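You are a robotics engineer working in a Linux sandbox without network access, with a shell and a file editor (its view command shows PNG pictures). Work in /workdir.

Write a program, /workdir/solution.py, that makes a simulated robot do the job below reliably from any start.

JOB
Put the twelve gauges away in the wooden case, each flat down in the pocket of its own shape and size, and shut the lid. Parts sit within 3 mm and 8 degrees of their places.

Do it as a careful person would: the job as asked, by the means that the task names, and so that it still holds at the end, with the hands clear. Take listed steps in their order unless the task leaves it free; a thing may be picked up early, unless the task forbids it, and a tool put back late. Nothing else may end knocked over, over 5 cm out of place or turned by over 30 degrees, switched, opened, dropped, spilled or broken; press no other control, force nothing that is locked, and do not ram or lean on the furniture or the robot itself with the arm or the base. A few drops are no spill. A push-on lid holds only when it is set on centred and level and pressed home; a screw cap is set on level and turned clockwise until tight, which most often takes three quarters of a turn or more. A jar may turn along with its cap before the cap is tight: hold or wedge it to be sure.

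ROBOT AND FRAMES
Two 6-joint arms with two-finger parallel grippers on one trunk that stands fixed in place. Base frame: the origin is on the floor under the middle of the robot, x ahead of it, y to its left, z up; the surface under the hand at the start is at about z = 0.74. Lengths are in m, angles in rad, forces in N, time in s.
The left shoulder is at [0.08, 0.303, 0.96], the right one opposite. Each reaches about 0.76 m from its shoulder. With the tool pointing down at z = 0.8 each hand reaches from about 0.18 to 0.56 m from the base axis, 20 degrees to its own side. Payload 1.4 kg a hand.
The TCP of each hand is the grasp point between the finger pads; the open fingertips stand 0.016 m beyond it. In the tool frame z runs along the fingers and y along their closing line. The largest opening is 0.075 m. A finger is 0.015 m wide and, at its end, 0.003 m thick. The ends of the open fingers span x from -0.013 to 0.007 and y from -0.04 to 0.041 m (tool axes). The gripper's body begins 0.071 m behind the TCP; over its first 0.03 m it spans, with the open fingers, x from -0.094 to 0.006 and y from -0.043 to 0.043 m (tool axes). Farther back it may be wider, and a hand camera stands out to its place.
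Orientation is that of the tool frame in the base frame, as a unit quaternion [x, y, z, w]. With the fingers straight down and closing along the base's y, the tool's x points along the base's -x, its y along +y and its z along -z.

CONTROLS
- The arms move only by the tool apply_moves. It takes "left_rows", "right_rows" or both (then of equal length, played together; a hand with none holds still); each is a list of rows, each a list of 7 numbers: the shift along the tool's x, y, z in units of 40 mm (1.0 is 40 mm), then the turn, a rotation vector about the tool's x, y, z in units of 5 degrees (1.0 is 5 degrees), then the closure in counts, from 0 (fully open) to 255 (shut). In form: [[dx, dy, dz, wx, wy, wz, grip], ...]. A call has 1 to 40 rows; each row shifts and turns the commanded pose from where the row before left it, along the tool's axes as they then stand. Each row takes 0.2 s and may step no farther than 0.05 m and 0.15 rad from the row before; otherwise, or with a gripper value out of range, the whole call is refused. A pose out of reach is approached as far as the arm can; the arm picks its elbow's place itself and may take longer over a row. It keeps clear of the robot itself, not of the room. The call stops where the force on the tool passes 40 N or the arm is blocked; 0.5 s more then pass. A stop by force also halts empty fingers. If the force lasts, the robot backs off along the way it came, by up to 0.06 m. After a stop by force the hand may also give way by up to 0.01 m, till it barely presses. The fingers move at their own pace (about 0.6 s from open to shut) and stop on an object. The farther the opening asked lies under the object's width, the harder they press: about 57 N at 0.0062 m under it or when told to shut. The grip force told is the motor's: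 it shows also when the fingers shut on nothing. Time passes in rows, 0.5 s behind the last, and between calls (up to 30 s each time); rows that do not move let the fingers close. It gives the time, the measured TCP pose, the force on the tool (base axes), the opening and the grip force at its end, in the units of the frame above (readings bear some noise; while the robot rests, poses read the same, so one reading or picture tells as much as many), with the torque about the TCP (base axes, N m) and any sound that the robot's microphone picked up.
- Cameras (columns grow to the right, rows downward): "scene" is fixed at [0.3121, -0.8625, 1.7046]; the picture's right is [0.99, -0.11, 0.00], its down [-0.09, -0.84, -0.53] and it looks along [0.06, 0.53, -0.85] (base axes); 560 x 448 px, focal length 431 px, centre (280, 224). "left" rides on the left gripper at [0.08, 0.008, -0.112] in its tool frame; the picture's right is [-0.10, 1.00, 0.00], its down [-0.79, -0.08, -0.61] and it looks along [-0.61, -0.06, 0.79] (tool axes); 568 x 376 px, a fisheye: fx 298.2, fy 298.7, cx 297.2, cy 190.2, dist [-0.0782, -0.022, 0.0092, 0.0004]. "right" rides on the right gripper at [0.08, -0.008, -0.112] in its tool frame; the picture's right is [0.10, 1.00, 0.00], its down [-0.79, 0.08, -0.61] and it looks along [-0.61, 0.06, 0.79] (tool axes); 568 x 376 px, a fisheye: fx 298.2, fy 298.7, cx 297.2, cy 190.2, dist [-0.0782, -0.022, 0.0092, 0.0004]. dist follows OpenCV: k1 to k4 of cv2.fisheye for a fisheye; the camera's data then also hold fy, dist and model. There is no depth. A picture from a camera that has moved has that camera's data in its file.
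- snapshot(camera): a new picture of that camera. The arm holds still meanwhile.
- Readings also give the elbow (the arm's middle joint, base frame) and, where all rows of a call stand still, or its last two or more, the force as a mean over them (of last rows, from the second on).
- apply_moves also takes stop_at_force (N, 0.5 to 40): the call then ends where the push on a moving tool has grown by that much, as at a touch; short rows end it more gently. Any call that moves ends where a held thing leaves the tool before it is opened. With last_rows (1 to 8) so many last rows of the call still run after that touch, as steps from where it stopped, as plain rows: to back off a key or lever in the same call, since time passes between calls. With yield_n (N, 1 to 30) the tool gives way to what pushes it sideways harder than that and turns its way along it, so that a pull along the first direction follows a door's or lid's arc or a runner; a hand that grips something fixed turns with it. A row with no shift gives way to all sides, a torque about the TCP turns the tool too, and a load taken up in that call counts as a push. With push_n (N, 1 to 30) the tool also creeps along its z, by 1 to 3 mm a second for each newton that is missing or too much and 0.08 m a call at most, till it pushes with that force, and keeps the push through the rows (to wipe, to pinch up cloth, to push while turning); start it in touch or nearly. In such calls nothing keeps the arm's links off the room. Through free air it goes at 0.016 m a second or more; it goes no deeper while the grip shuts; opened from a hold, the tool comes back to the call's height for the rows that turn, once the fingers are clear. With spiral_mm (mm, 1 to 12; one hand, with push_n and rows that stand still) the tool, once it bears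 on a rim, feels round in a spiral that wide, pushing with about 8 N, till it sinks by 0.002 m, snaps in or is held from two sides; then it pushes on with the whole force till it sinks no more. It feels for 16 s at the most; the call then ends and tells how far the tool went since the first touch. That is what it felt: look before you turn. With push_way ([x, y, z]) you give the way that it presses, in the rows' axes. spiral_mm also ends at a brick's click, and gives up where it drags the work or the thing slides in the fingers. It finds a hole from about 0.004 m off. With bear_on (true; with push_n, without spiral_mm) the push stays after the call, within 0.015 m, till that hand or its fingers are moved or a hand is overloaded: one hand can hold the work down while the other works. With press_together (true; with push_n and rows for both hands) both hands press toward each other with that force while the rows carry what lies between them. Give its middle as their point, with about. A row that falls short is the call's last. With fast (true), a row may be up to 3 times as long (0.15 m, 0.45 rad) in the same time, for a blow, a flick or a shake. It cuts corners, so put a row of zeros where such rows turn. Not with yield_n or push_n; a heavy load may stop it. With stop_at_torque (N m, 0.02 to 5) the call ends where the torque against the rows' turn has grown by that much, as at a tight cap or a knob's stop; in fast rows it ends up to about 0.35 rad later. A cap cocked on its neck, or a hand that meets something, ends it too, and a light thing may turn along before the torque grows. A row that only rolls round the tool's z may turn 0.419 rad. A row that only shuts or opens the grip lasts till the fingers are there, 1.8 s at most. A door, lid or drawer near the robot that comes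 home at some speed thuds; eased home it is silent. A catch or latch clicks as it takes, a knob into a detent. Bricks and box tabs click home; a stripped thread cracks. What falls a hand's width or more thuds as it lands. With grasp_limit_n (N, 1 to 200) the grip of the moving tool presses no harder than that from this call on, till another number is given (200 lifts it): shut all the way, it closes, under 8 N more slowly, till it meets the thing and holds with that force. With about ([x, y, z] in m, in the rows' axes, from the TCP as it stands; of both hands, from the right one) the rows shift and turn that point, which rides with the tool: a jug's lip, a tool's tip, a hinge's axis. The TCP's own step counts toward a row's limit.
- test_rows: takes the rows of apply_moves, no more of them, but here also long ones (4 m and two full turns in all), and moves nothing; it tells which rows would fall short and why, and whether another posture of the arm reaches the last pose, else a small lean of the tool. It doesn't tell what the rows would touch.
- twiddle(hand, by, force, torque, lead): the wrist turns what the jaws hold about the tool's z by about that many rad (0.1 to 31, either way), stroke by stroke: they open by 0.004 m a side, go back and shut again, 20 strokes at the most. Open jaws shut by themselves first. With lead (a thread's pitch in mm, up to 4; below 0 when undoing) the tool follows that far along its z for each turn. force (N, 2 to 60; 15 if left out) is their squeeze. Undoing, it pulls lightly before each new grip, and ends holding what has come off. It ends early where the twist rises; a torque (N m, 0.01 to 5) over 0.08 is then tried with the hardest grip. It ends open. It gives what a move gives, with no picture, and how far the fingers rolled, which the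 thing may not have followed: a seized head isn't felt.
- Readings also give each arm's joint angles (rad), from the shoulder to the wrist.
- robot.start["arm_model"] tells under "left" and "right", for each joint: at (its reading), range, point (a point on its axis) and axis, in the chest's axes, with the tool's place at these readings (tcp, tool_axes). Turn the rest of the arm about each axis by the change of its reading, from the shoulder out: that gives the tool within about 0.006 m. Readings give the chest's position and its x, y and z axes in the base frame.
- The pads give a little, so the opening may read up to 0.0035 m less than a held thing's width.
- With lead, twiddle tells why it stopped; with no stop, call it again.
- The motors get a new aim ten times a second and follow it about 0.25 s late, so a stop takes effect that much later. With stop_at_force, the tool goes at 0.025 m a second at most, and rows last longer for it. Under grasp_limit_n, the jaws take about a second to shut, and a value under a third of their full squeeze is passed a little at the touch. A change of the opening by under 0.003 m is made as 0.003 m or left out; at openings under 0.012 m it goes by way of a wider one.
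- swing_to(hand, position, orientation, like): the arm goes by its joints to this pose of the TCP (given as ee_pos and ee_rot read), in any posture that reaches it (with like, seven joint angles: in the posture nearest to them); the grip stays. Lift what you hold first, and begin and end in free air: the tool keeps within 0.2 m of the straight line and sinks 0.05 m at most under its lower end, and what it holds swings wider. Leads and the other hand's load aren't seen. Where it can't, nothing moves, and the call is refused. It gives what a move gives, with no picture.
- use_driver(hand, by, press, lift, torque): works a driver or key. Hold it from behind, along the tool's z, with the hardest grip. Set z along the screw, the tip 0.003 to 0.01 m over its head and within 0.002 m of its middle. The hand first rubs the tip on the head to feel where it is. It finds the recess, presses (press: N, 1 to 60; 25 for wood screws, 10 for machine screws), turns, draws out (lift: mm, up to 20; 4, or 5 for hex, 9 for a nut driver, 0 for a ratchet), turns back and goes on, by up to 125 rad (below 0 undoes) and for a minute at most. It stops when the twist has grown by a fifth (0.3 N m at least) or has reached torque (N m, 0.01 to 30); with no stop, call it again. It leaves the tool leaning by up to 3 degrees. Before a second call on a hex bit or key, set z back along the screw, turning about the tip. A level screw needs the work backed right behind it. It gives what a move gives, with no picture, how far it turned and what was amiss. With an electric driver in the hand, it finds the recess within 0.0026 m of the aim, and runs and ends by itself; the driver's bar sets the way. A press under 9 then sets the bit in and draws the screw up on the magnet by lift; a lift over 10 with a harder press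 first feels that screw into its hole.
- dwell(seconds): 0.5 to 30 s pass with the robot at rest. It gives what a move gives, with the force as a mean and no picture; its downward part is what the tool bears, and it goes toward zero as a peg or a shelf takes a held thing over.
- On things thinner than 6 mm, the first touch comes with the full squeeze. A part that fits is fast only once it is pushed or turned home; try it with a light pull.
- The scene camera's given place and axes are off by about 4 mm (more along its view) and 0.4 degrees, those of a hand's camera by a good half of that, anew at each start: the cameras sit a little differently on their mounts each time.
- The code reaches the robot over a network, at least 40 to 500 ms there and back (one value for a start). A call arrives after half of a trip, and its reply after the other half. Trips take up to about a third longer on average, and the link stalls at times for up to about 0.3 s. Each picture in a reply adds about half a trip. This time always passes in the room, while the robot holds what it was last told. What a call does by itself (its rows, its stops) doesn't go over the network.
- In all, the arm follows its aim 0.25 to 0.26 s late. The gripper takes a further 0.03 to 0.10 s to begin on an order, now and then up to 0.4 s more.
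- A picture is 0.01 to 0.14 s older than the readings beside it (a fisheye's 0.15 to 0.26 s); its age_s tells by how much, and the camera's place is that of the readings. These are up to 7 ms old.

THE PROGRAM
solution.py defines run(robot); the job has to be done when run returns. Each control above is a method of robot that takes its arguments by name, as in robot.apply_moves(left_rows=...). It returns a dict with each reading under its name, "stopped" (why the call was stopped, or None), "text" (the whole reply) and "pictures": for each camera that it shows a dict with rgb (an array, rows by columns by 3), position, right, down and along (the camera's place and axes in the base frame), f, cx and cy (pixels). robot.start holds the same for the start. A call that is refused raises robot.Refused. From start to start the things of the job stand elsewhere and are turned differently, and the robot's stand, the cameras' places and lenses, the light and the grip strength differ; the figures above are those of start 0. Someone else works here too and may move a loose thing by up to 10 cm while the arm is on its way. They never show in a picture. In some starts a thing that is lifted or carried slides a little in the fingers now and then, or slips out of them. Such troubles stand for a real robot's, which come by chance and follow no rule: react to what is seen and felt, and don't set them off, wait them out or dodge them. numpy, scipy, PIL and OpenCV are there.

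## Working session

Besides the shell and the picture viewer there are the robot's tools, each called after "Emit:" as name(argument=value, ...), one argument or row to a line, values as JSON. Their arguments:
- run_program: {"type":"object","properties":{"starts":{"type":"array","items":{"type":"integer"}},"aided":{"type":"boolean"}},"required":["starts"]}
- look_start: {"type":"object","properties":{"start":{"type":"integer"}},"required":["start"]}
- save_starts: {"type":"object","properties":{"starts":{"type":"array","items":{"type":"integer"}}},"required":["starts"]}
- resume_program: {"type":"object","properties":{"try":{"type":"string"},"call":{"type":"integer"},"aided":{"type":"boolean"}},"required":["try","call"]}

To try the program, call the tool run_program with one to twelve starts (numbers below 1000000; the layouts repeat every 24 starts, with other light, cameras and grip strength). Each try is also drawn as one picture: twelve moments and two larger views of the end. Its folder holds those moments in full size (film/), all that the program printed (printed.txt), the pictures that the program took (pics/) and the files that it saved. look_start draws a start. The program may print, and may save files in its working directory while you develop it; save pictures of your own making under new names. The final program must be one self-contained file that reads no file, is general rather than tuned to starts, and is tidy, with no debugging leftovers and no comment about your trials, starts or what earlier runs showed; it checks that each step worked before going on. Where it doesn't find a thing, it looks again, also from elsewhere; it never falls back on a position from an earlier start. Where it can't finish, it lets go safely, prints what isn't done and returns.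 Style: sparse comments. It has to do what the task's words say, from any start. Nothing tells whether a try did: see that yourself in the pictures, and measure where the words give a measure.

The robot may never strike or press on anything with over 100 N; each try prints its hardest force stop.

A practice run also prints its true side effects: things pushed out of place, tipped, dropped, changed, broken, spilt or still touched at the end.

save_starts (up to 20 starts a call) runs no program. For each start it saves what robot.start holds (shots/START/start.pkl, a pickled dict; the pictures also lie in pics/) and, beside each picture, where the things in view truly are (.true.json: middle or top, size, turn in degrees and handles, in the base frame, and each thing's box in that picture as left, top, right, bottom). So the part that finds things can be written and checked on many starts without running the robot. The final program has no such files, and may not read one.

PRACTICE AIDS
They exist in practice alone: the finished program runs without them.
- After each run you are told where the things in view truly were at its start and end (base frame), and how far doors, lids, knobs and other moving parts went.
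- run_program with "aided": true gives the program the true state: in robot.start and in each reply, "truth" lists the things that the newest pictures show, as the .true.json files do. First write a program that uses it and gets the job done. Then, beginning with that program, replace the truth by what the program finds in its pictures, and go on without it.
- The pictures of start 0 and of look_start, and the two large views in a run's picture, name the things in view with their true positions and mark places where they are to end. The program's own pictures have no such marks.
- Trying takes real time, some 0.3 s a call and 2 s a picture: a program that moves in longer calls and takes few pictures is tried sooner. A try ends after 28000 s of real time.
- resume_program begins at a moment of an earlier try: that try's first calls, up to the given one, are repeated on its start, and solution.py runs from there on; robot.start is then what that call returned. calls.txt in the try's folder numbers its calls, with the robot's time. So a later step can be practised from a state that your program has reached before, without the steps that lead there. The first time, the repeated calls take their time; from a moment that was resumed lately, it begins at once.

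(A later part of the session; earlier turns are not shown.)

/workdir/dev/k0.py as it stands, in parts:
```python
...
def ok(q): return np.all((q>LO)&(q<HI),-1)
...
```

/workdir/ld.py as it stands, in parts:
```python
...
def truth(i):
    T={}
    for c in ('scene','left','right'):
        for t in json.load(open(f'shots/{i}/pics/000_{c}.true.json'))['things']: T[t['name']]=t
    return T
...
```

View /workdir/v/m.png

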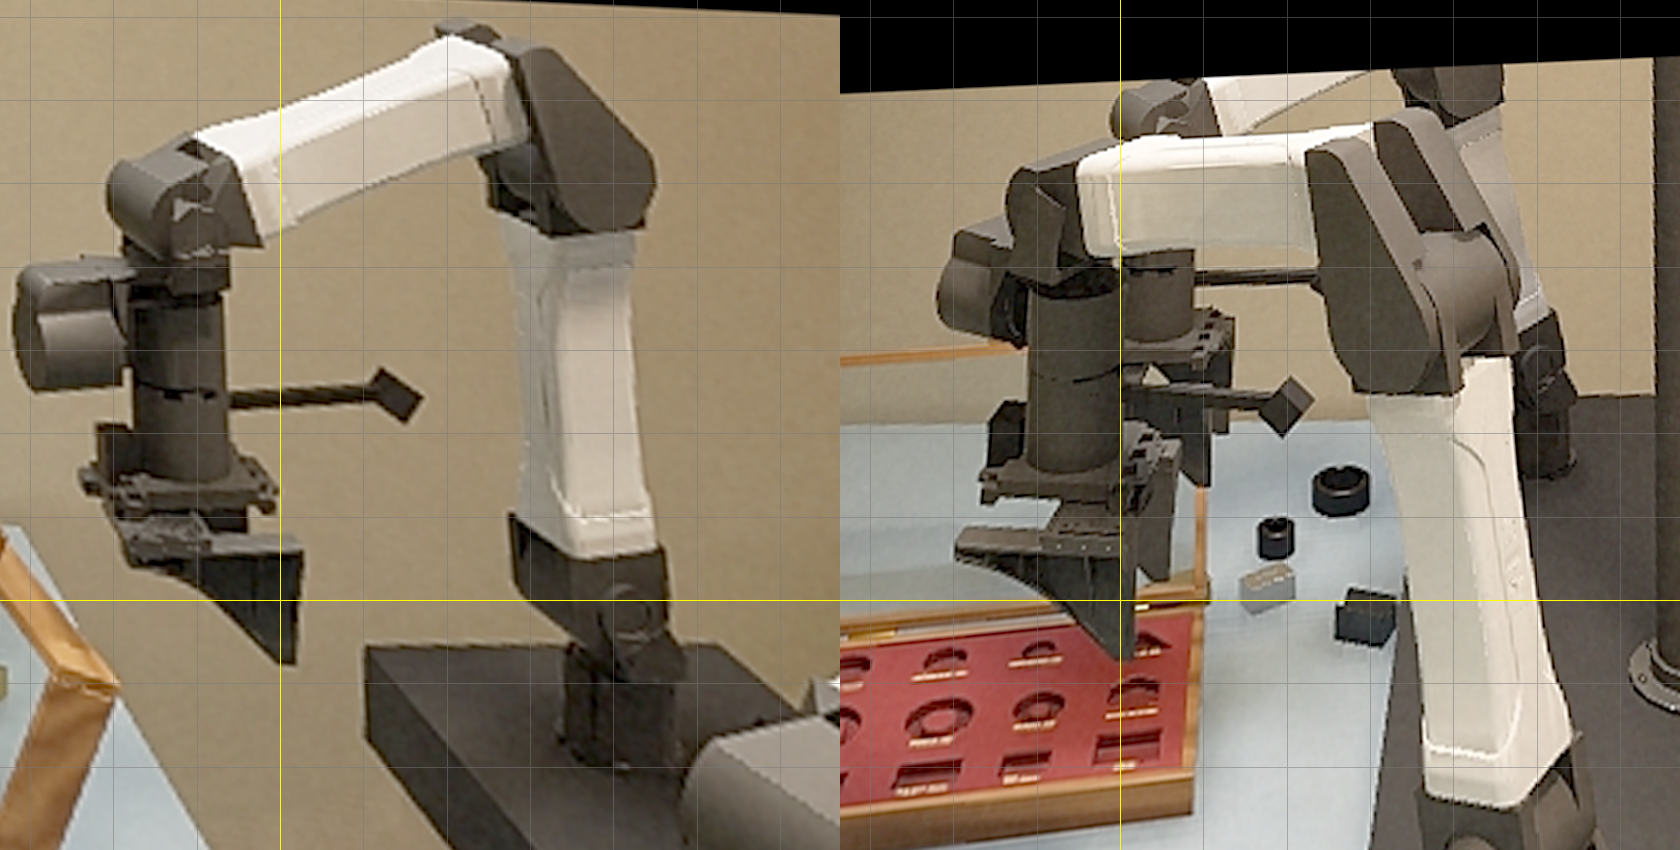

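View /workdir/v/n.png

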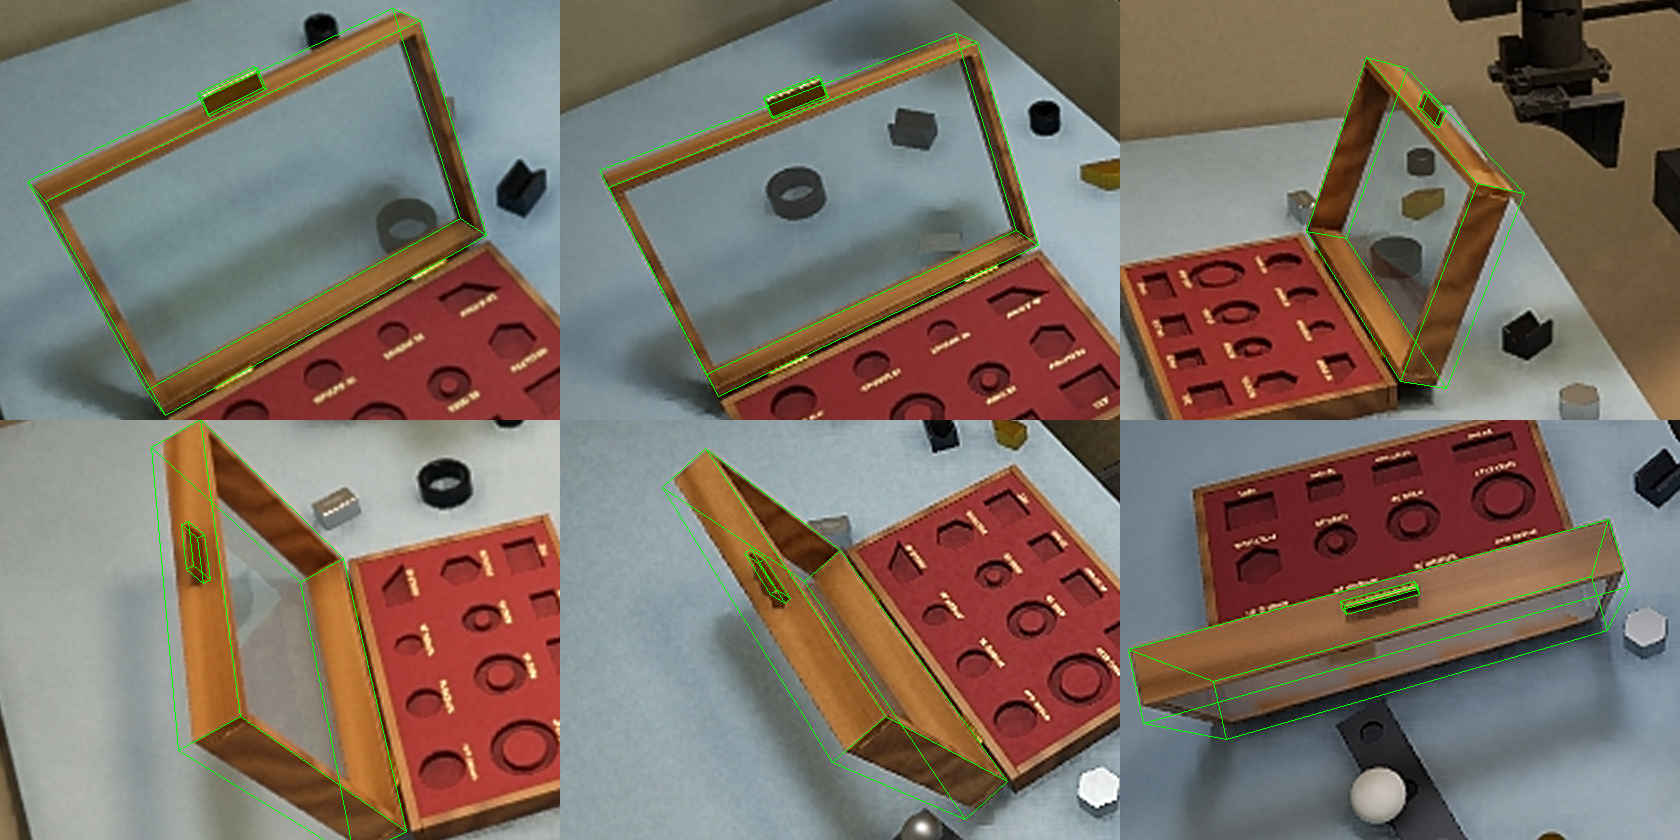

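```bash
cd /workdir; cat > src/a_geometry.py <<'E'
"""Put twelve gauges into their pockets in the wooden case and shut the lid."""

import itertools
from dataclasses import dataclass

import cv2
import numpy as np
from scipy.optimize import linear_sum_assignment
from scipy.sparse.csgraph import dijkstra
from scipy.spatial.transform import Rotation


class Trouble(Exception):
    """A step did not work out; the caller may look again and retry."""


# ---------------------------------------------------------------- frames

def rot(axis, angle):
    angle = np.asarray(angle, float)
    i, j = (axis + 1) % 3, (axis + 2) % 3
    T = np.zeros(angle.shape + (4, 4))
    T[..., axis, axis] = T[..., 3, 3] = 1
    T[..., i, i] = T[..., j, j] = np.cos(angle)
    T[..., j, i] = np.sin(angle)
    T[..., i, j] = -T[..., j, i]
    return T


def shift(x, y, z):
    T = np.zeros(np.broadcast(x, y, z).shape + (4, 4)) + np.eye(4)
    T[..., 0, 3], T[..., 1, 3], T[..., 2, 3] = x, y, z
    return T


def up(height):
    return shift(0, 0, height)


def flat(x, y, z, yaw):
    return shift(x, y, z) @ rot(2, yaw)


def inv(T):
    out = np.zeros_like(T)
    out[..., :3, :3] = np.swapaxes(T[..., :3, :3], -1, -2)
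    out[..., :3, 3:] = -out[..., :3, :3] @ T[..., :3, 3:]
    out[..., 3, 3] = 1
    return out


def carry(T, points):
    return points @ np.swapaxes(T[..., :3, :3], -1, -2) + T[..., None, :3, 3]


def from_vector(v):
    T = shift(*v[:3])
    T[:3, :3] = cv2.Rodrigues(np.array(v[3:], float))[0]
    return T


def to_vector(T):
    return np.concatenate([T[..., :3, 3], Rotation.from_matrix(T[..., :3, :3]).as_rotvec()], -1)


def yaw_of(T):
    return np.arctan2(T[..., 1, 0], T[..., 0, 0])


def lean_of(T):
    return np.arccos(np.clip(np.abs(T[..., 2, 2]), 0, 1))


def wrap(angle, period=2 * np.pi):
    return (angle + period / 2) % period - period / 2


def norm(v):
    return np.sqrt(np.sum(np.square(v), -1))


def unit(v):
    return v / (norm(v)[..., None] + 1e-12)


def corners(low, high):
    return np.array(list(itertools.product(*zip(low, high))))


def rectangle(length, width):
    return np.array([[-1, -1], [1, -1], [1, 1], [-1, 1]]) * [length / 2, width / 2]


def polygon(radius, count, phase=0.0):
    angles = phase + np.arange(count) * 2 * np.pi / count
    return radius * np.c_[np.cos(angles), np.sin(angles)]


# ---------------------------------------------------------------- the things

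TABLE = 0.74
RIM = TABLE + 0.032
INSERT = -0.003
POCKET_DEPTH = 0.012
PLAY = 0.001
CASE_BOX = (-0.165, -0.105, -0.032), (0.165, 0.105, 0.0)
LID_BOX = (-0.165, -0.212, 0.0), (0.165, -0.002, 0.040)
TAB_BOX = (-0.025, -0.230, 0.011), (0.025, -0.212, 0.017)
LID_OPEN = np.radians(112)


def lid_frame(angle):
    return shift(0, 0.107, 0) @ rot(0, -np.asarray(angle))


@dataclass(frozen=True, eq=False)
class Gauge:
    """Its frame lies in the middle of its foot; `turns` counts the ways it fits its pocket."""
    name: str
    shape: str
    finish: str
    outline: np.ndarray
    height: float
    pocket: tuple
    turns: int
    bore: float = 0.0
    balance: float = 0.0

    @property
    def round(self):
        return self.shape in ("ring", "ball")

    @property
    def radius(self):
        return norm(self.outline).max()

    @property
    def box(self):
        return (*self.outline.min(0), 0.0), (*self.outline.max(0), self.height)

    @property
    def depth(self):
        return 0.272 * self.height if self.shape == "ball" else POCKET_DEPTH

    @property
    def seat(self):
        return shift(*self.pocket, INSERT - self.depth)


def block(name, length, pocket):
    return Gauge(name + " gauge block", "prism", "steel", rectangle(length, 0.024), 0.024, pocket, 2)


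def ring(name, outer, inner, pocket):
    return Gauge(name + " ring gauge", "ring", "black", polygon(outer / 2, 24), 0.024, pocket, 24, inner / 2)


def ball(name, finish, size, pocket):
    return Gauge(name + " master sphere", "ball", finish, polygon(size / 2, 24), size, pocket, 24)


WEDGE = np.array([[-0.026, -0.012], [0.026, -0.012], [0.002, 0.012], [-0.026, 0.012]])
GAUGES = (
    block("long", 0.058, (-0.108, -0.068)),
    block("medium", 0.04267, (-0.022, -0.068)),
    block("short", 0.032, (0.045, -0.068)),
    Gauge("vee block", "vee", "black", rectangle(0.044, 0.032), 0.028, (0.116, -0.064), 2),
    ring("large", 0.058, 0.04267, (-0.112, -0.005)),
    ring("medium", 0.047, 0.030, (-0.026, -0.005)),
    ring("small", 0.036, 0.020, (0.046, -0.005)),
    Gauge("hexagon gauge", "prism", "steel", polygon(0.02078, 6, np.pi / 6), 0.024, (0.116, 0.0), 6),
    Gauge("angle gauge", "prism", "brass", WEDGE, 0.024, (0.116, 0.066), 1, balance=-0.007),
    ball("large", "white", 0.04267, (-0.112, 0.068)),
    ball("medium", "steel", 0.035, (-0.036, 0.068)),
    ball("small", "brass", 0.028, (0.036, 0.068)),
)
E
cat > src/b_kinematics.py <<'E'
# ---------------------------------------------------------------- kinematics

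SIDES = {"left": 1, "right": -1}
UPPER_ARM, FOREARM, ELBOW_BEND, WRIST = 0.264, 0.25224, 0.24018, 0.0739
WRIST_TO_TCP = np.array([0.044, 0.0, 0.1664])
JOINT_LOW = np.array([-2.2, -1.0, 0.42, -1.46, -1.42, -1.99])
JOINT_HIGH = np.array([2.2, 1.95, 2.75, 1.46, 1.42, 1.99])
WIDE = 0.075
PINCH = np.array([-0.001, 0.0, 0.008])


def shoulder(side):
    return np.array([0.06, 0.3 * side, 0.96])


def links(side, q):
    """Frames of the upper arm, forearm, wrist and tool."""
    upper = flat(*shoulder(side), q[..., 0]) @ shift(0.02, 0, 0) @ rot(1, q[..., 1])
    fore = upper @ up(UPPER_ARM) @ rot(1, q[..., 2] - ELBOW_BEND)
    wrist = fore @ up(FOREARM) @ rot(1, q[..., 3] + ELBOW_BEND)
    tool = wrist @ up(WRIST) @ rot(0, q[..., 4]) @ rot(2, q[..., 5]) @ shift(*WRIST_TO_TCP)
    return upper, fore, wrist, tool


def forward(side, q):
    return links(side, np.asarray(q))[3]


def inverse(side, T):
    """Joint angles for tool poses; a pose out of reach gives an elbow beyond its limit."""
    w = T[..., :3, 3] - T[..., :3, :3] @ WRIST_TO_TCP - shoulder(side)
    swing = np.arctan2(w[..., 1], w[..., 0])
    R = rot(2, -swing) @ T
    pitch = np.arctan2(R[..., 0, 2], R[..., 2, 2]) % (2 * np.pi)
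    out = norm(w[..., :2]) - 0.02 - WRIST * np.sin(pitch)
    rise = w[..., 2] - WRIST * np.cos(pitch)
    cosine = (out ** 2 + rise ** 2 - UPPER_ARM ** 2 - FOREARM ** 2) / (2 * UPPER_ARM * FOREARM)
    bend = np.arccos(np.clip(cosine, -1, 1))
    lift = np.arctan2(out, rise) - np.arctan2(FOREARM * np.sin(bend), UPPER_ARM + FOREARM * np.cos(bend))
    elbow = bend + ELBOW_BEND
    return np.stack([swing, lift, elbow, pitch - lift - elbow, -np.arcsin(np.clip(R[..., 1, 2], -1, 1)),
                     np.arctan2(R[..., 1, 0], R[..., 1, 1])], -1)


def aim(yaw, tilt, bank=0.0):
    """Tool pose about its pinch point: fingers down, then tilted toward `yaw` and banked sideways."""
    return rot(2, yaw) @ rot(0, bank) @ rot(1, np.pi - np.asarray(tilt)) @ shift(*-PINCH)


def grid(*axes):
    return [a.ravel() for a in np.meshgrid(*axes, indexing="ij")]


# ---------------------------------------------------------------- clearance

LINK_BALLS = (
    np.array([[0, 0, 0.13, 0.045], [0, 0, 0.2, 0.047], [0, 0, 0.264, 0.055]]),
    np.array([[-0.05, 0, 0.05, 0.05], [-0.036, 0, 0.105, 0.043], [-0.024, 0, 0.155, 0.042],
              [-0.012, 0, 0.205, 0.044]]),
    np.array([[0, 0, 0, 0.046], [-0.07, 0, 0.072, 0.049], [0, 0, 0.06, 0.04]]),
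)
HAND_BALLS = np.array([
    [-0.044, 0, -0.125, 0.038], [-0.074, 0.026, -0.082, 0.029], [-0.074, -0.026, -0.082, 0.029],
    [-0.014, 0.026, -0.082, 0.029], [-0.014, -0.026, -0.082, 0.029], [0.008, 0, -0.122, 0.014],
    [0.032, 0, -0.121, 0.014], [0.056, 0, -0.12, 0.014], [0.083, 0, -0.118, 0.026]])
# x, distance from the pad, z, radius
FINGER_BALLS = np.array([
    [0.002, 0.001, 0.0125, 0.0035], [0.003, 0.002, 0.0, 0.0035], [-0.01, 0.002, 0.0, 0.0035],
    [0.002, 0.004, -0.015, 0.006], [-0.02, 0.004, -0.015, 0.006], [-0.001, 0.008, -0.032, 0.01],
    [-0.03, 0.006, -0.032, 0.01], [-0.005, 0.012, -0.055, 0.017], [-0.031, 0.012, -0.057, 0.016],
    [-0.057, 0.011, -0.059, 0.016], [-0.083, 0.01, -0.062, 0.016]])
TRUNK_BOXES = (((-0.08, -0.435, 0.785), (0.168, 0.435, 0.848)), ((-0.08, -0.04, 0.8), (0.01, 0.04, 1.8)),
               ((0.01, 0.25, 0.8), (0.125, 0.35, 1.01)), ((0.01, -0.35, 0.8), (0.125, -0.25, 1.01)))


def arm_balls(side, q, opening, load=None):
    """Centres and radii of balls that cover the arm and what it holds."""
    fingers = [(FINGER_BALLS + [0, opening / 2, 0, 0]) * [1, s, 1, 1] for s in (1, -1)]
    groups = LINK_BALLS + (np.vstack([HAND_BALLS, *fingers] + ([] if load is None else [load])),)
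    centres = [carry(frame, group[:, :3]) for frame, group in zip(links(side, q), groups)]
    return np.concatenate(centres, -2), np.concatenate([group[:, 3] for group in groups])


def load_balls(gauge, in_hand):
    if gauge.shape == "ball":
        return np.c_[carry(in_hand, np.array([[0, 0, gauge.radius]])), gauge.radius]
    outline = gauge.outline[::3] if gauge.round else gauge.outline
    points = np.c_[outline - 0.006 * unit(outline), np.full(len(outline), 0.008)]
    return np.c_[carry(in_hand, points), np.full(len(points), 0.008)]


@dataclass
class Solid:
    """A box, or the upright cylinder inside it."""
    frame: np.ndarray
    box: tuple
    round: bool = False

    def distance(self, points):
        low, high = np.array(self.box)
        local = np.abs(carry(inv(self.frame), points.reshape(-1, 3)) - (low + high) / 2).T
        if self.round:
            local[0], local[1] = np.hypot(local[0], local[1]), -1
        gap = local - (high - low)[:, None] / 2
        outside = np.sqrt(np.sum(np.maximum(gap, 0) ** 2, 0))
        return (outside + np.minimum(gap.max(0), 0)).reshape(points.shape[:-1])

    def corners(self):
        return carry(self.frame, corners(*self.box))


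def case_solids(case, lid_angle):
    lid = case @ lid_frame(lid_angle)
    return [Solid(case, CASE_BOX), Solid(lid, LID_BOX), Solid(lid, TAB_BOX)]


TRUNK = [Solid(np.eye(4), box) for box in TRUNK_BOXES]


@dataclass
class Space:
    """What one arm has to keep clear of."""
    side: int
    solids: list
    opening: float = WIDE
    load: np.ndarray = None
    other_arm: tuple = None

    def gaps(self, q):
        """Distances of the arm from the table and from everything else."""
        centres, radii = arm_balls(self.side, q, self.opening, self.load)
        nearest = np.min([solid.distance(centres) for solid in self.solids + TRUNK], 0)
        own = norm(centres[:, 10:, None] - centres[:, None, :6]) - radii[:6]
        nearest[:, 10:] = np.minimum(nearest[:, 10:], own.min(2) + 0.012)
        if self.other_arm is not None:
            others, sizes = self.other_arm
            squares = np.sum(centres ** 2, -1)[..., None] + np.sum(others ** 2, -1) - 2 * centres @ others.T
            nearest = np.minimum(nearest, (np.sqrt(np.abs(squares)) - sizes).min(2) - 0.01)
        return (centres[..., 2] - radii).min(1) - TABLE, (nearest - radii).min(1)

    def clearance(self, q):
        return np.minimum(*self.gaps(q))

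    def headroom(self, q):
        """Clearance for travel, which keeps well above whatever lies on the table."""
        table, rest = self.gaps(q)
        return np.minimum(0.3 * table, rest)
E
cat > build.py <<'E'
import glob,sys
def text(extra=()): return '\n\n'.join(open(f).read() for f in sorted(glob.glob('/workdir/src/*.py'))+list(extra))
if __name__=='__main__':
    open('/workdir/lib.py','w').write(text())
    open('/workdir/solution.py','w').write(text(sys.argv[1:]))
E
python3 build.py; cat > t10.py <<'E'
import os;os.environ['OPENBLAS_NUM_THREADS']='1'
from lib import *;from ld import *
import time
def alltruth(i):
    T=truth(i)
    if i+24<40:
        for k,t in truth(i+24).items(): T.setdefault(k,t)
    return T
def grasps(g):
    yaws=np.arange(24)*np.pi/12 if g.round else np.arange(6)*np.pi/3+np.pi/6 if g.turns==6 else np.arange(2*g.turns)*np.pi/g.turns
    y,t,b=grid(yaws,np.radians(np.arange(-30,66,5)),np.radians([-30,-15,0,15,30]) if g.shape=='ball' else [0])
    G=shift(g.balance,0,g.radius if g.shape=='ball' else .02)@aim(y,t,b)
    w=np.ptp(g.outline@np.array([-np.sin(y),np.cos(y)]),axis=0);return G,w
def best(g,P,sol):
    G,w=grasps(g);T=P@G;out=[]
    for s in(1,-1):
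        q=inverse(s,T);q2=inverse(s,up(.025)@T);ok=np.all((q>JOINT_LOW)&(q<JOINT_HIGH)&(q2>JOINT_LOW)&(q2<JOINT_HIGH),1)
        for ww in np.unique(w.round(3)):
            m=ok&(w.round(3)==ww)
            if m.any(): sp=Space(s,sol,min(WIDE,ww+.016));ok[m]=(sp.clearance(q[m])>.003)&(sp.clearance(q2[m])>.003)
        out.append(int(np.degrees(lean_of(T[ok]).min())+.5) if ok.any() else 99)
    return out
for i in range(24):
    T=alltruth(i);c=T['gauge case'];C=flat(*c['centre'][:2],RIM,np.radians(c['yaw']))
    P={g:flat(*T[g.name]['centre'][:2],T[g.name]['centre'][2]-g.height/2,np.radians(T[g.name]['yaw'])) for g in GAUGES}
    pk=[min(best(g,C@up(.012)@g.seat,case_solids(C,LID_OPEN))) for g in GAUGES];msg=''
    for g in GAUGES:
        o=[Solid(P[k],k.box,k.round) for k in GAUGES if k is not g]
        b=min(best(g,P[g],case_solids(C,LID_OPEN)+o))
        if b>35: msg+=' | '+''.join(w[0] for w in g.name.split())+str([b]+[min(best(g,P[g],case_solids(C,np.radians(a))+o)) for a in(90,60,30,10)]+[min(best(g,P[g],[]))])
    print(i,' '.join('%2d'%x for x in pk),msg)
E
time python3 t10.py
```

```text
0  0  0  0  0  0  0  0  0  0  0  0  0  | lrg[99, 0, 0, 0, 0, 0] | lms[99, 99, 99, 99, 99, 99] | sms[50, 50, 50, 50, 50, 50]
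1  0  0  0  0  0  0  0  0 20  0  0  5  | mms[99, 99, 30, 25, 15, 15]
2 50 30  5  0 45 25  0  0  0 45 21  5  | lrg[99, 50, 10, 0, 0, 0]
3  0  0  0  0  0  0  0  0  0  0  0  0  | lgb[99, 20, 20, 20, 20, 20] | ag[99, 99, 99, 5, 5, 5] | mms[99, 99, 99, 0, 0, 0] | sms[45, 0, 0, 0, 0, 0]
4 50 30 15  0 40 15  0  0  0 18  5  0  | lrg[99, 45, 30, 30, 30, 30] | srg[50, 0, 0, 0, 0, 0]
5  0 15 25 45  0 20 35 50 50  0  0 29  | hg[45, 15, 0, 0, 0, 0]
6  0  0  0  0  0  0  0  0  0  0  0  0  | lrg[99, 25, 10, 10, 10, 10]
7  0  0  0  0  0  0  0  0  0 15  5  0 
8 20  0  0  0  5  0  0  0  0  5  0  0  | vb[99, 30, 30, 30, 30, 30] | lrg[99, 0, 0, 0, 0, 0] | srg[99, 0, 0, 0, 0, 0]
9  0  0  0  0  5  0  0  0  5 16  5  0  | sgb[99, 99, 99, 99, 99, 99]
10  0  0  0  0  0  0  0  0  0  0  0  0 
11  0  0  0  0  0  0  0  0 15  0  0  0  | srg[99, 99, 20, 10, 10, 5] | mms[99, 21, 21, 21, 21, 21]
12  0  0  0  0  0  0  0  0 99  0 10  5 
13  0  0  0  0  0  0  0  0  0  0  0  0  | mgb[99, 99, 99, 99, 45, 20] | lrg[40, 40, 40, 40, 40, 40]
14 30  0  0  0 20  0  0  0  0 18  0  0  | sgb[99, 99, 99, 99, 99, 99] | vb[99, 99, 99, 10, 10, 10] | ag[99, 99, 99, 35, 5, 0]
15  0  0  0  0  0  0  0  0 99 16 21 15  | mms[50, 50, 50, 50, 50, 50]
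16  0  0  0  0  0  0  0  0 15  5  0  0  | lrg[99, 99, 99, 99, 25, 25]
17 35 15  0  0 35  0  0  0  0 21  5  0  | mgb[99, 20, 20, 20, 20, 20]
18  0  0  0  0  0  0  0  0 25  0  0  5 
19 50 40 40 40 35 30 25 20  0  5  0  0  | lrg[99, 25, 0, 0, 0, 0] | mms[99, 99, 99, 99, 99, 99]
20  0  0  0  0  0  0  0  0  0  0  0  0  | srg[99, 20, 20, 20, 20, 20]
21 99 40 25  0 99 45 30  5 10 99 45 20  | mgb[99, 99, 30, 0, 0, 0]
22  0  0  0  0  0  0  0  0 20  0  0  0  | mgb[99, 99, 99, 99, 20, 20] | sgb[99, 99, 99, 99, 99, 45]
23  0  0  0  0  0  0  0  0 20  5  0  0  | mgb[99, 99, 99, 99, 99, 50] | mms[50, 50, 50, 50, 50, 50]
real	0m45.468s
user	0m44.353s
sys	0m0.972s
```

```bash
cd /workdir
sed -i 's/\[0.083, 0, -0.118, 0.026\]/[0.086, 0, -0.12, 0.021]/' src/b_kinematics.py; python3 build.py; sed '/^for i in range(24)/,$d' t10.py > t10lib.py; cat > t11.py <<'E'
from t10lib import *
np.set_printoptions(linewidth=200,suppress=True,precision=3)
def why(g,P,sol):
    G,w=grasps(g);T=P@G;out=[]
    for s in(1,-1):
        q=inverse(s,T);ok=np.all((q>JOINT_LOW-.06)&(q<JOINT_HIGH+.06),1)
        for k in np.nonzero(ok)[0]:
            sp=Space(s,sol,min(WIDE,w[k]+.016));c,r=arm_balls(s,q[k],sp.opening);d=np.array([x.distance(c)-r for x in sol+TRUNK])
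            out.append((sp.clearance(q[k][None])[0].round(4),sp.clearance(inverse(s,up(.025)@T[k])[None])[0].round(4),s,int(np.degrees(lean_of(T[k]))),str(q[k]),str(np.argwhere(d==d.min())[0])))
    for o in sorted(out)[::-1][:3]: print('  ',*o)
for i,k,pocket in((9,2,0),(14,2,0),(12,8,1),(15,8,1),(0,9,0),(19,10,0)):
    T=alltruth(i);c=T['gauge case'];C=flat(*c['centre'][:2],RIM,np.radians(c['yaw']));g=GAUGES[k];t=T[g.name];print(i,g.name,t['centre'],t['yaw'])
    why(g,C@up(.012)@g.seat if pocket else flat(*t['centre'][:2],TABLE,np.radians(t['yaw'])),case_solids(C,LID_OPEN))
E
python3 t11.py
```

```text
9 short gauge block [0.177, 0.17, 0.752] 96.0
   0.0094 -0.0006 1 29 [-0.452  0.623  2.235  0.739  0.268 -0.495] [ 3 22]
   0.0074 -0.0002 1 24 [-0.476  0.543  2.306  0.664  0.234 -0.537] [ 3 22]
   0.0053 0.0003 1 19 [-0.504  0.464  2.375  0.592  0.197 -0.58 ] [ 3 22]
14 short gauge block [0.173, 0.191, 0.752] -158.0
   -0.0004 -0.0062 1 29 [-0.267  0.555  2.382  0.635  0.308 -0.583] [ 3 22]
   -0.0022 -0.007 1 24 [-0.298  0.472  2.447  0.57   0.27  -0.634] [ 3 22]
   -0.0035 -0.0077 1 19 [-0.335  0.391  2.51   0.508  0.227 -0.688] [ 3 22]
12 angle gauge [0.287, -0.169, 0.752] 99.0
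   -0.0018 0.0183 1 54 [-0.599  1.331  0.679  0.279  0.511  0.404] [ 0 18]
   -0.0153 0.0097 1 59 [-0.587  1.268  0.874  0.057  0.553  0.364] [ 0 18]
   -0.0288 -0.0038 1 65 [-0.576  1.241  1.005 -0.141  0.592  0.319] [ 0 18]
15 angle gauge [0.349, -0.257, 0.752] -150.0
0 large master sphere [0.708, -0.003, 0.761] -1.0
   0.0025 0.0275 -1 54 [ 0.415  1.544  0.378  0.261 -0.075 -0.053] [6 0]
   0.0024 0.0272 1 56 [-0.41   1.506  0.48   0.172  0.04  -0.29 ] [5 0]
   0.0024 0.0267 1 56 [-0.421  1.498  0.494  0.175  0.168  0.429] [5 0]
19 medium master sphere [0.713, 0.049, 0.757] 134.0
   0.0021 0.0271 1 51 [-0.399  1.469  0.514  0.259 -0.056  0.292] [5 0]
   0.0021 0.0271 1 51 [-0.369  1.447  0.559  0.24  -0.108 -0.422] [5 0]
   0.0021 0.0271 1 51 [-0.349  1.459  0.532  0.264  0.188  0.487] [5 0]
```

```bash
cd /workdir && ls && cat build.py && cat src/a_geometry.py
```

```text
build.py
dev
ld.py
lib.py
mont.py
pics
plot.py
runs
shots
solution.py
src
start0
t1.py
t10.py
t10lib.py
t11.py
t2.py
t3.py
t4.py
t5.py
t6.py
t7.py
t8.py
t9.py
v
import glob,sys
def text(extra=()): return '\n\n'.join(open(f).read() for f in sorted(glob.glob('/workdir/src/*.py'))+list(extra))
if __name__=='__main__':
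    open('/workdir/lib.py','w').write(text())
    open('/workdir/solution.py','w').write(text(sys.argv[1:]))
"""Put twelve gauges into their pockets in the wooden case and shut the lid."""

import itertools
from dataclasses import dataclass

import cv2
import numpy as np
from scipy.optimize import linear_sum_assignment
from scipy.sparse.csgraph import dijkstra
from scipy.spatial.transform import Rotation


class Trouble(Exception):
    """A step did not work out; the caller may look again and retry."""


# ---------------------------------------------------------------- frames

def rot(axis, angle):
    angle = np.asarray(angle, float)
    i, j = (axis + 1) % 3, (axis + 2) % 3
    T = np.zeros(angle.shape + (4, 4))
    T[..., axis, axis] = T[..., 3, 3] = 1
    T[..., i, i] = T[..., j, j] = np.cos(angle)
    T[..., j, i] = np.sin(angle)
    T[..., i, j] = -T[..., j, i]
    return T


def shift(x, y, z):
    T = np.zeros(np.broadcast(x, y, z).shape + (4, 4)) + np.eye(4)
    T[..., 0, 3], T[..., 1, 3], T[..., 2, 3] = x, y, z
    return T


def up(height):
    return shift(0, 0, height)


def flat(x, y, z, yaw):
    return shift(x, y, z) @ rot(2, yaw)


def inv(T):
    out = np.zeros_like(T)
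    out[..., :3, :3] = np.swapaxes(T[..., :3, :3], -1, -2)
    out[..., :3, 3:] = -out[..., :3, :3] @ T[..., :3, 3:]
    out[..., 3, 3] = 1
    return out


def carry(T, points):
    return points @ np.swapaxes(T[..., :3, :3], -1, -2) + T[..., None, :3, 3]


def from_vector(v):
    T = shift(*v[:3])
    T[:3, :3] = cv2.Rodrigues(np.array(v[3:], float))[0]
    return T


def to_vector(T):
    return np.concatenate([T[..., :3, 3], Rotation.from_matrix(T[..., :3, :3]).as_rotvec()], -1)


def yaw_of(T):
    return np.arctan2(T[..., 1, 0], T[..., 0, 0])


def lean_of(T):
    return np.arccos(np.clip(np.abs(T[..., 2, 2]), 0, 1))


def wrap(angle, period=2 * np.pi):
    return (angle + period / 2) % period - period / 2


def norm(v):
    return np.sqrt(np.sum(np.square(v), -1))


def unit(v):
    return v / (norm(v)[..., None] + 1e-12)


def corners(low, high):
    return np.array(list(itertools.product(*zip(low, high))))


def rectangle(length, width):
    return np.array([[-1, -1], [1, -1], [1, 1], [-1, 1]]) * [length / 2, width / 2]


def polygon(radius, count, phase=0.0):
    angles = phase + np.arange(count) * 2 * np.pi / count
    return radius * np.c_[np.cos(angles), np.sin(angles)]


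# ---------------------------------------------------------------- the things

TABLE = 0.74
RIM = TABLE + 0.032
INSERT = -0.003
POCKET_DEPTH = 0.012
PLAY = 0.001
CASE_BOX = (-0.165, -0.105, -0.032), (0.165, 0.105, 0.0)
LID_BOX = (-0.165, -0.212, 0.0), (0.165, -0.002, 0.040)
TAB_BOX = (-0.025, -0.230, 0.011), (0.025, -0.212, 0.017)
LID_OPEN = np.radians(112)


def lid_frame(angle):
    return shift(0, 0.107, 0) @ rot(0, -np.asarray(angle))


@dataclass(frozen=True, eq=False)
class Gauge:
    """Its frame lies in the middle of its foot; `turns` counts the ways it fits its pocket."""
    name: str
    shape: str
    finish: str
    outline: np.ndarray
    height: float
    pocket: tuple
    turns: int
    bore: float = 0.0
    balance: float = 0.0

    @property
    def round(self):
        return self.shape in ("ring", "ball")

    @property
    def radius(self):
        return norm(self.outline).max()

    @property
    def box(self):
        return (*self.outline.min(0), 0.0), (*self.outline.max(0), self.height)

    @property
    def depth(self):
        return 0.272 * self.height if self.shape == "ball" else POCKET_DEPTH

    @property
    def seat(self):
        return shift(*self.pocket, INSERT - self.depth)


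def block(name, length, pocket):
    return Gauge(name + " gauge block", "prism", "steel", rectangle(length, 0.024), 0.024, pocket, 2)


def ring(name, outer, inner, pocket):
    return Gauge(name + " ring gauge", "ring", "black", polygon(outer / 2, 24), 0.024, pocket, 24, inner / 2)


def ball(name, finish, size, pocket):
    return Gauge(name + " master sphere", "ball", finish, polygon(size / 2, 24), size, pocket, 24)


WEDGE = np.array([[-0.026, -0.012], [0.026, -0.012], [0.002, 0.012], [-0.026, 0.012]])
GAUGES = (
    block("long", 0.058, (-0.108, -0.068)),
    block("medium", 0.04267, (-0.022, -0.068)),
    block("short", 0.032, (0.045, -0.068)),
    Gauge("vee block", "vee", "black", rectangle(0.044, 0.032), 0.028, (0.116, -0.064), 2),
    ring("large", 0.058, 0.04267, (-0.112, -0.005)),
    ring("medium", 0.047, 0.030, (-0.026, -0.005)),
    ring("small", 0.036, 0.020, (0.046, -0.005)),
    Gauge("hexagon gauge", "prism", "steel", polygon(0.02078, 6, np.pi / 6), 0.024, (0.116, 0.0), 6),
    Gauge("angle gauge", "prism", "brass", WEDGE, 0.024, (0.116, 0.066), 1, balance=-0.007),
    ball("large", "white", 0.04267, (-0.112, 0.068)),
    ball("medium", "steel", 0.035, (-0.036, 0.068)),
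    ball("small", "brass", 0.028, (0.036, 0.068)),
)
```

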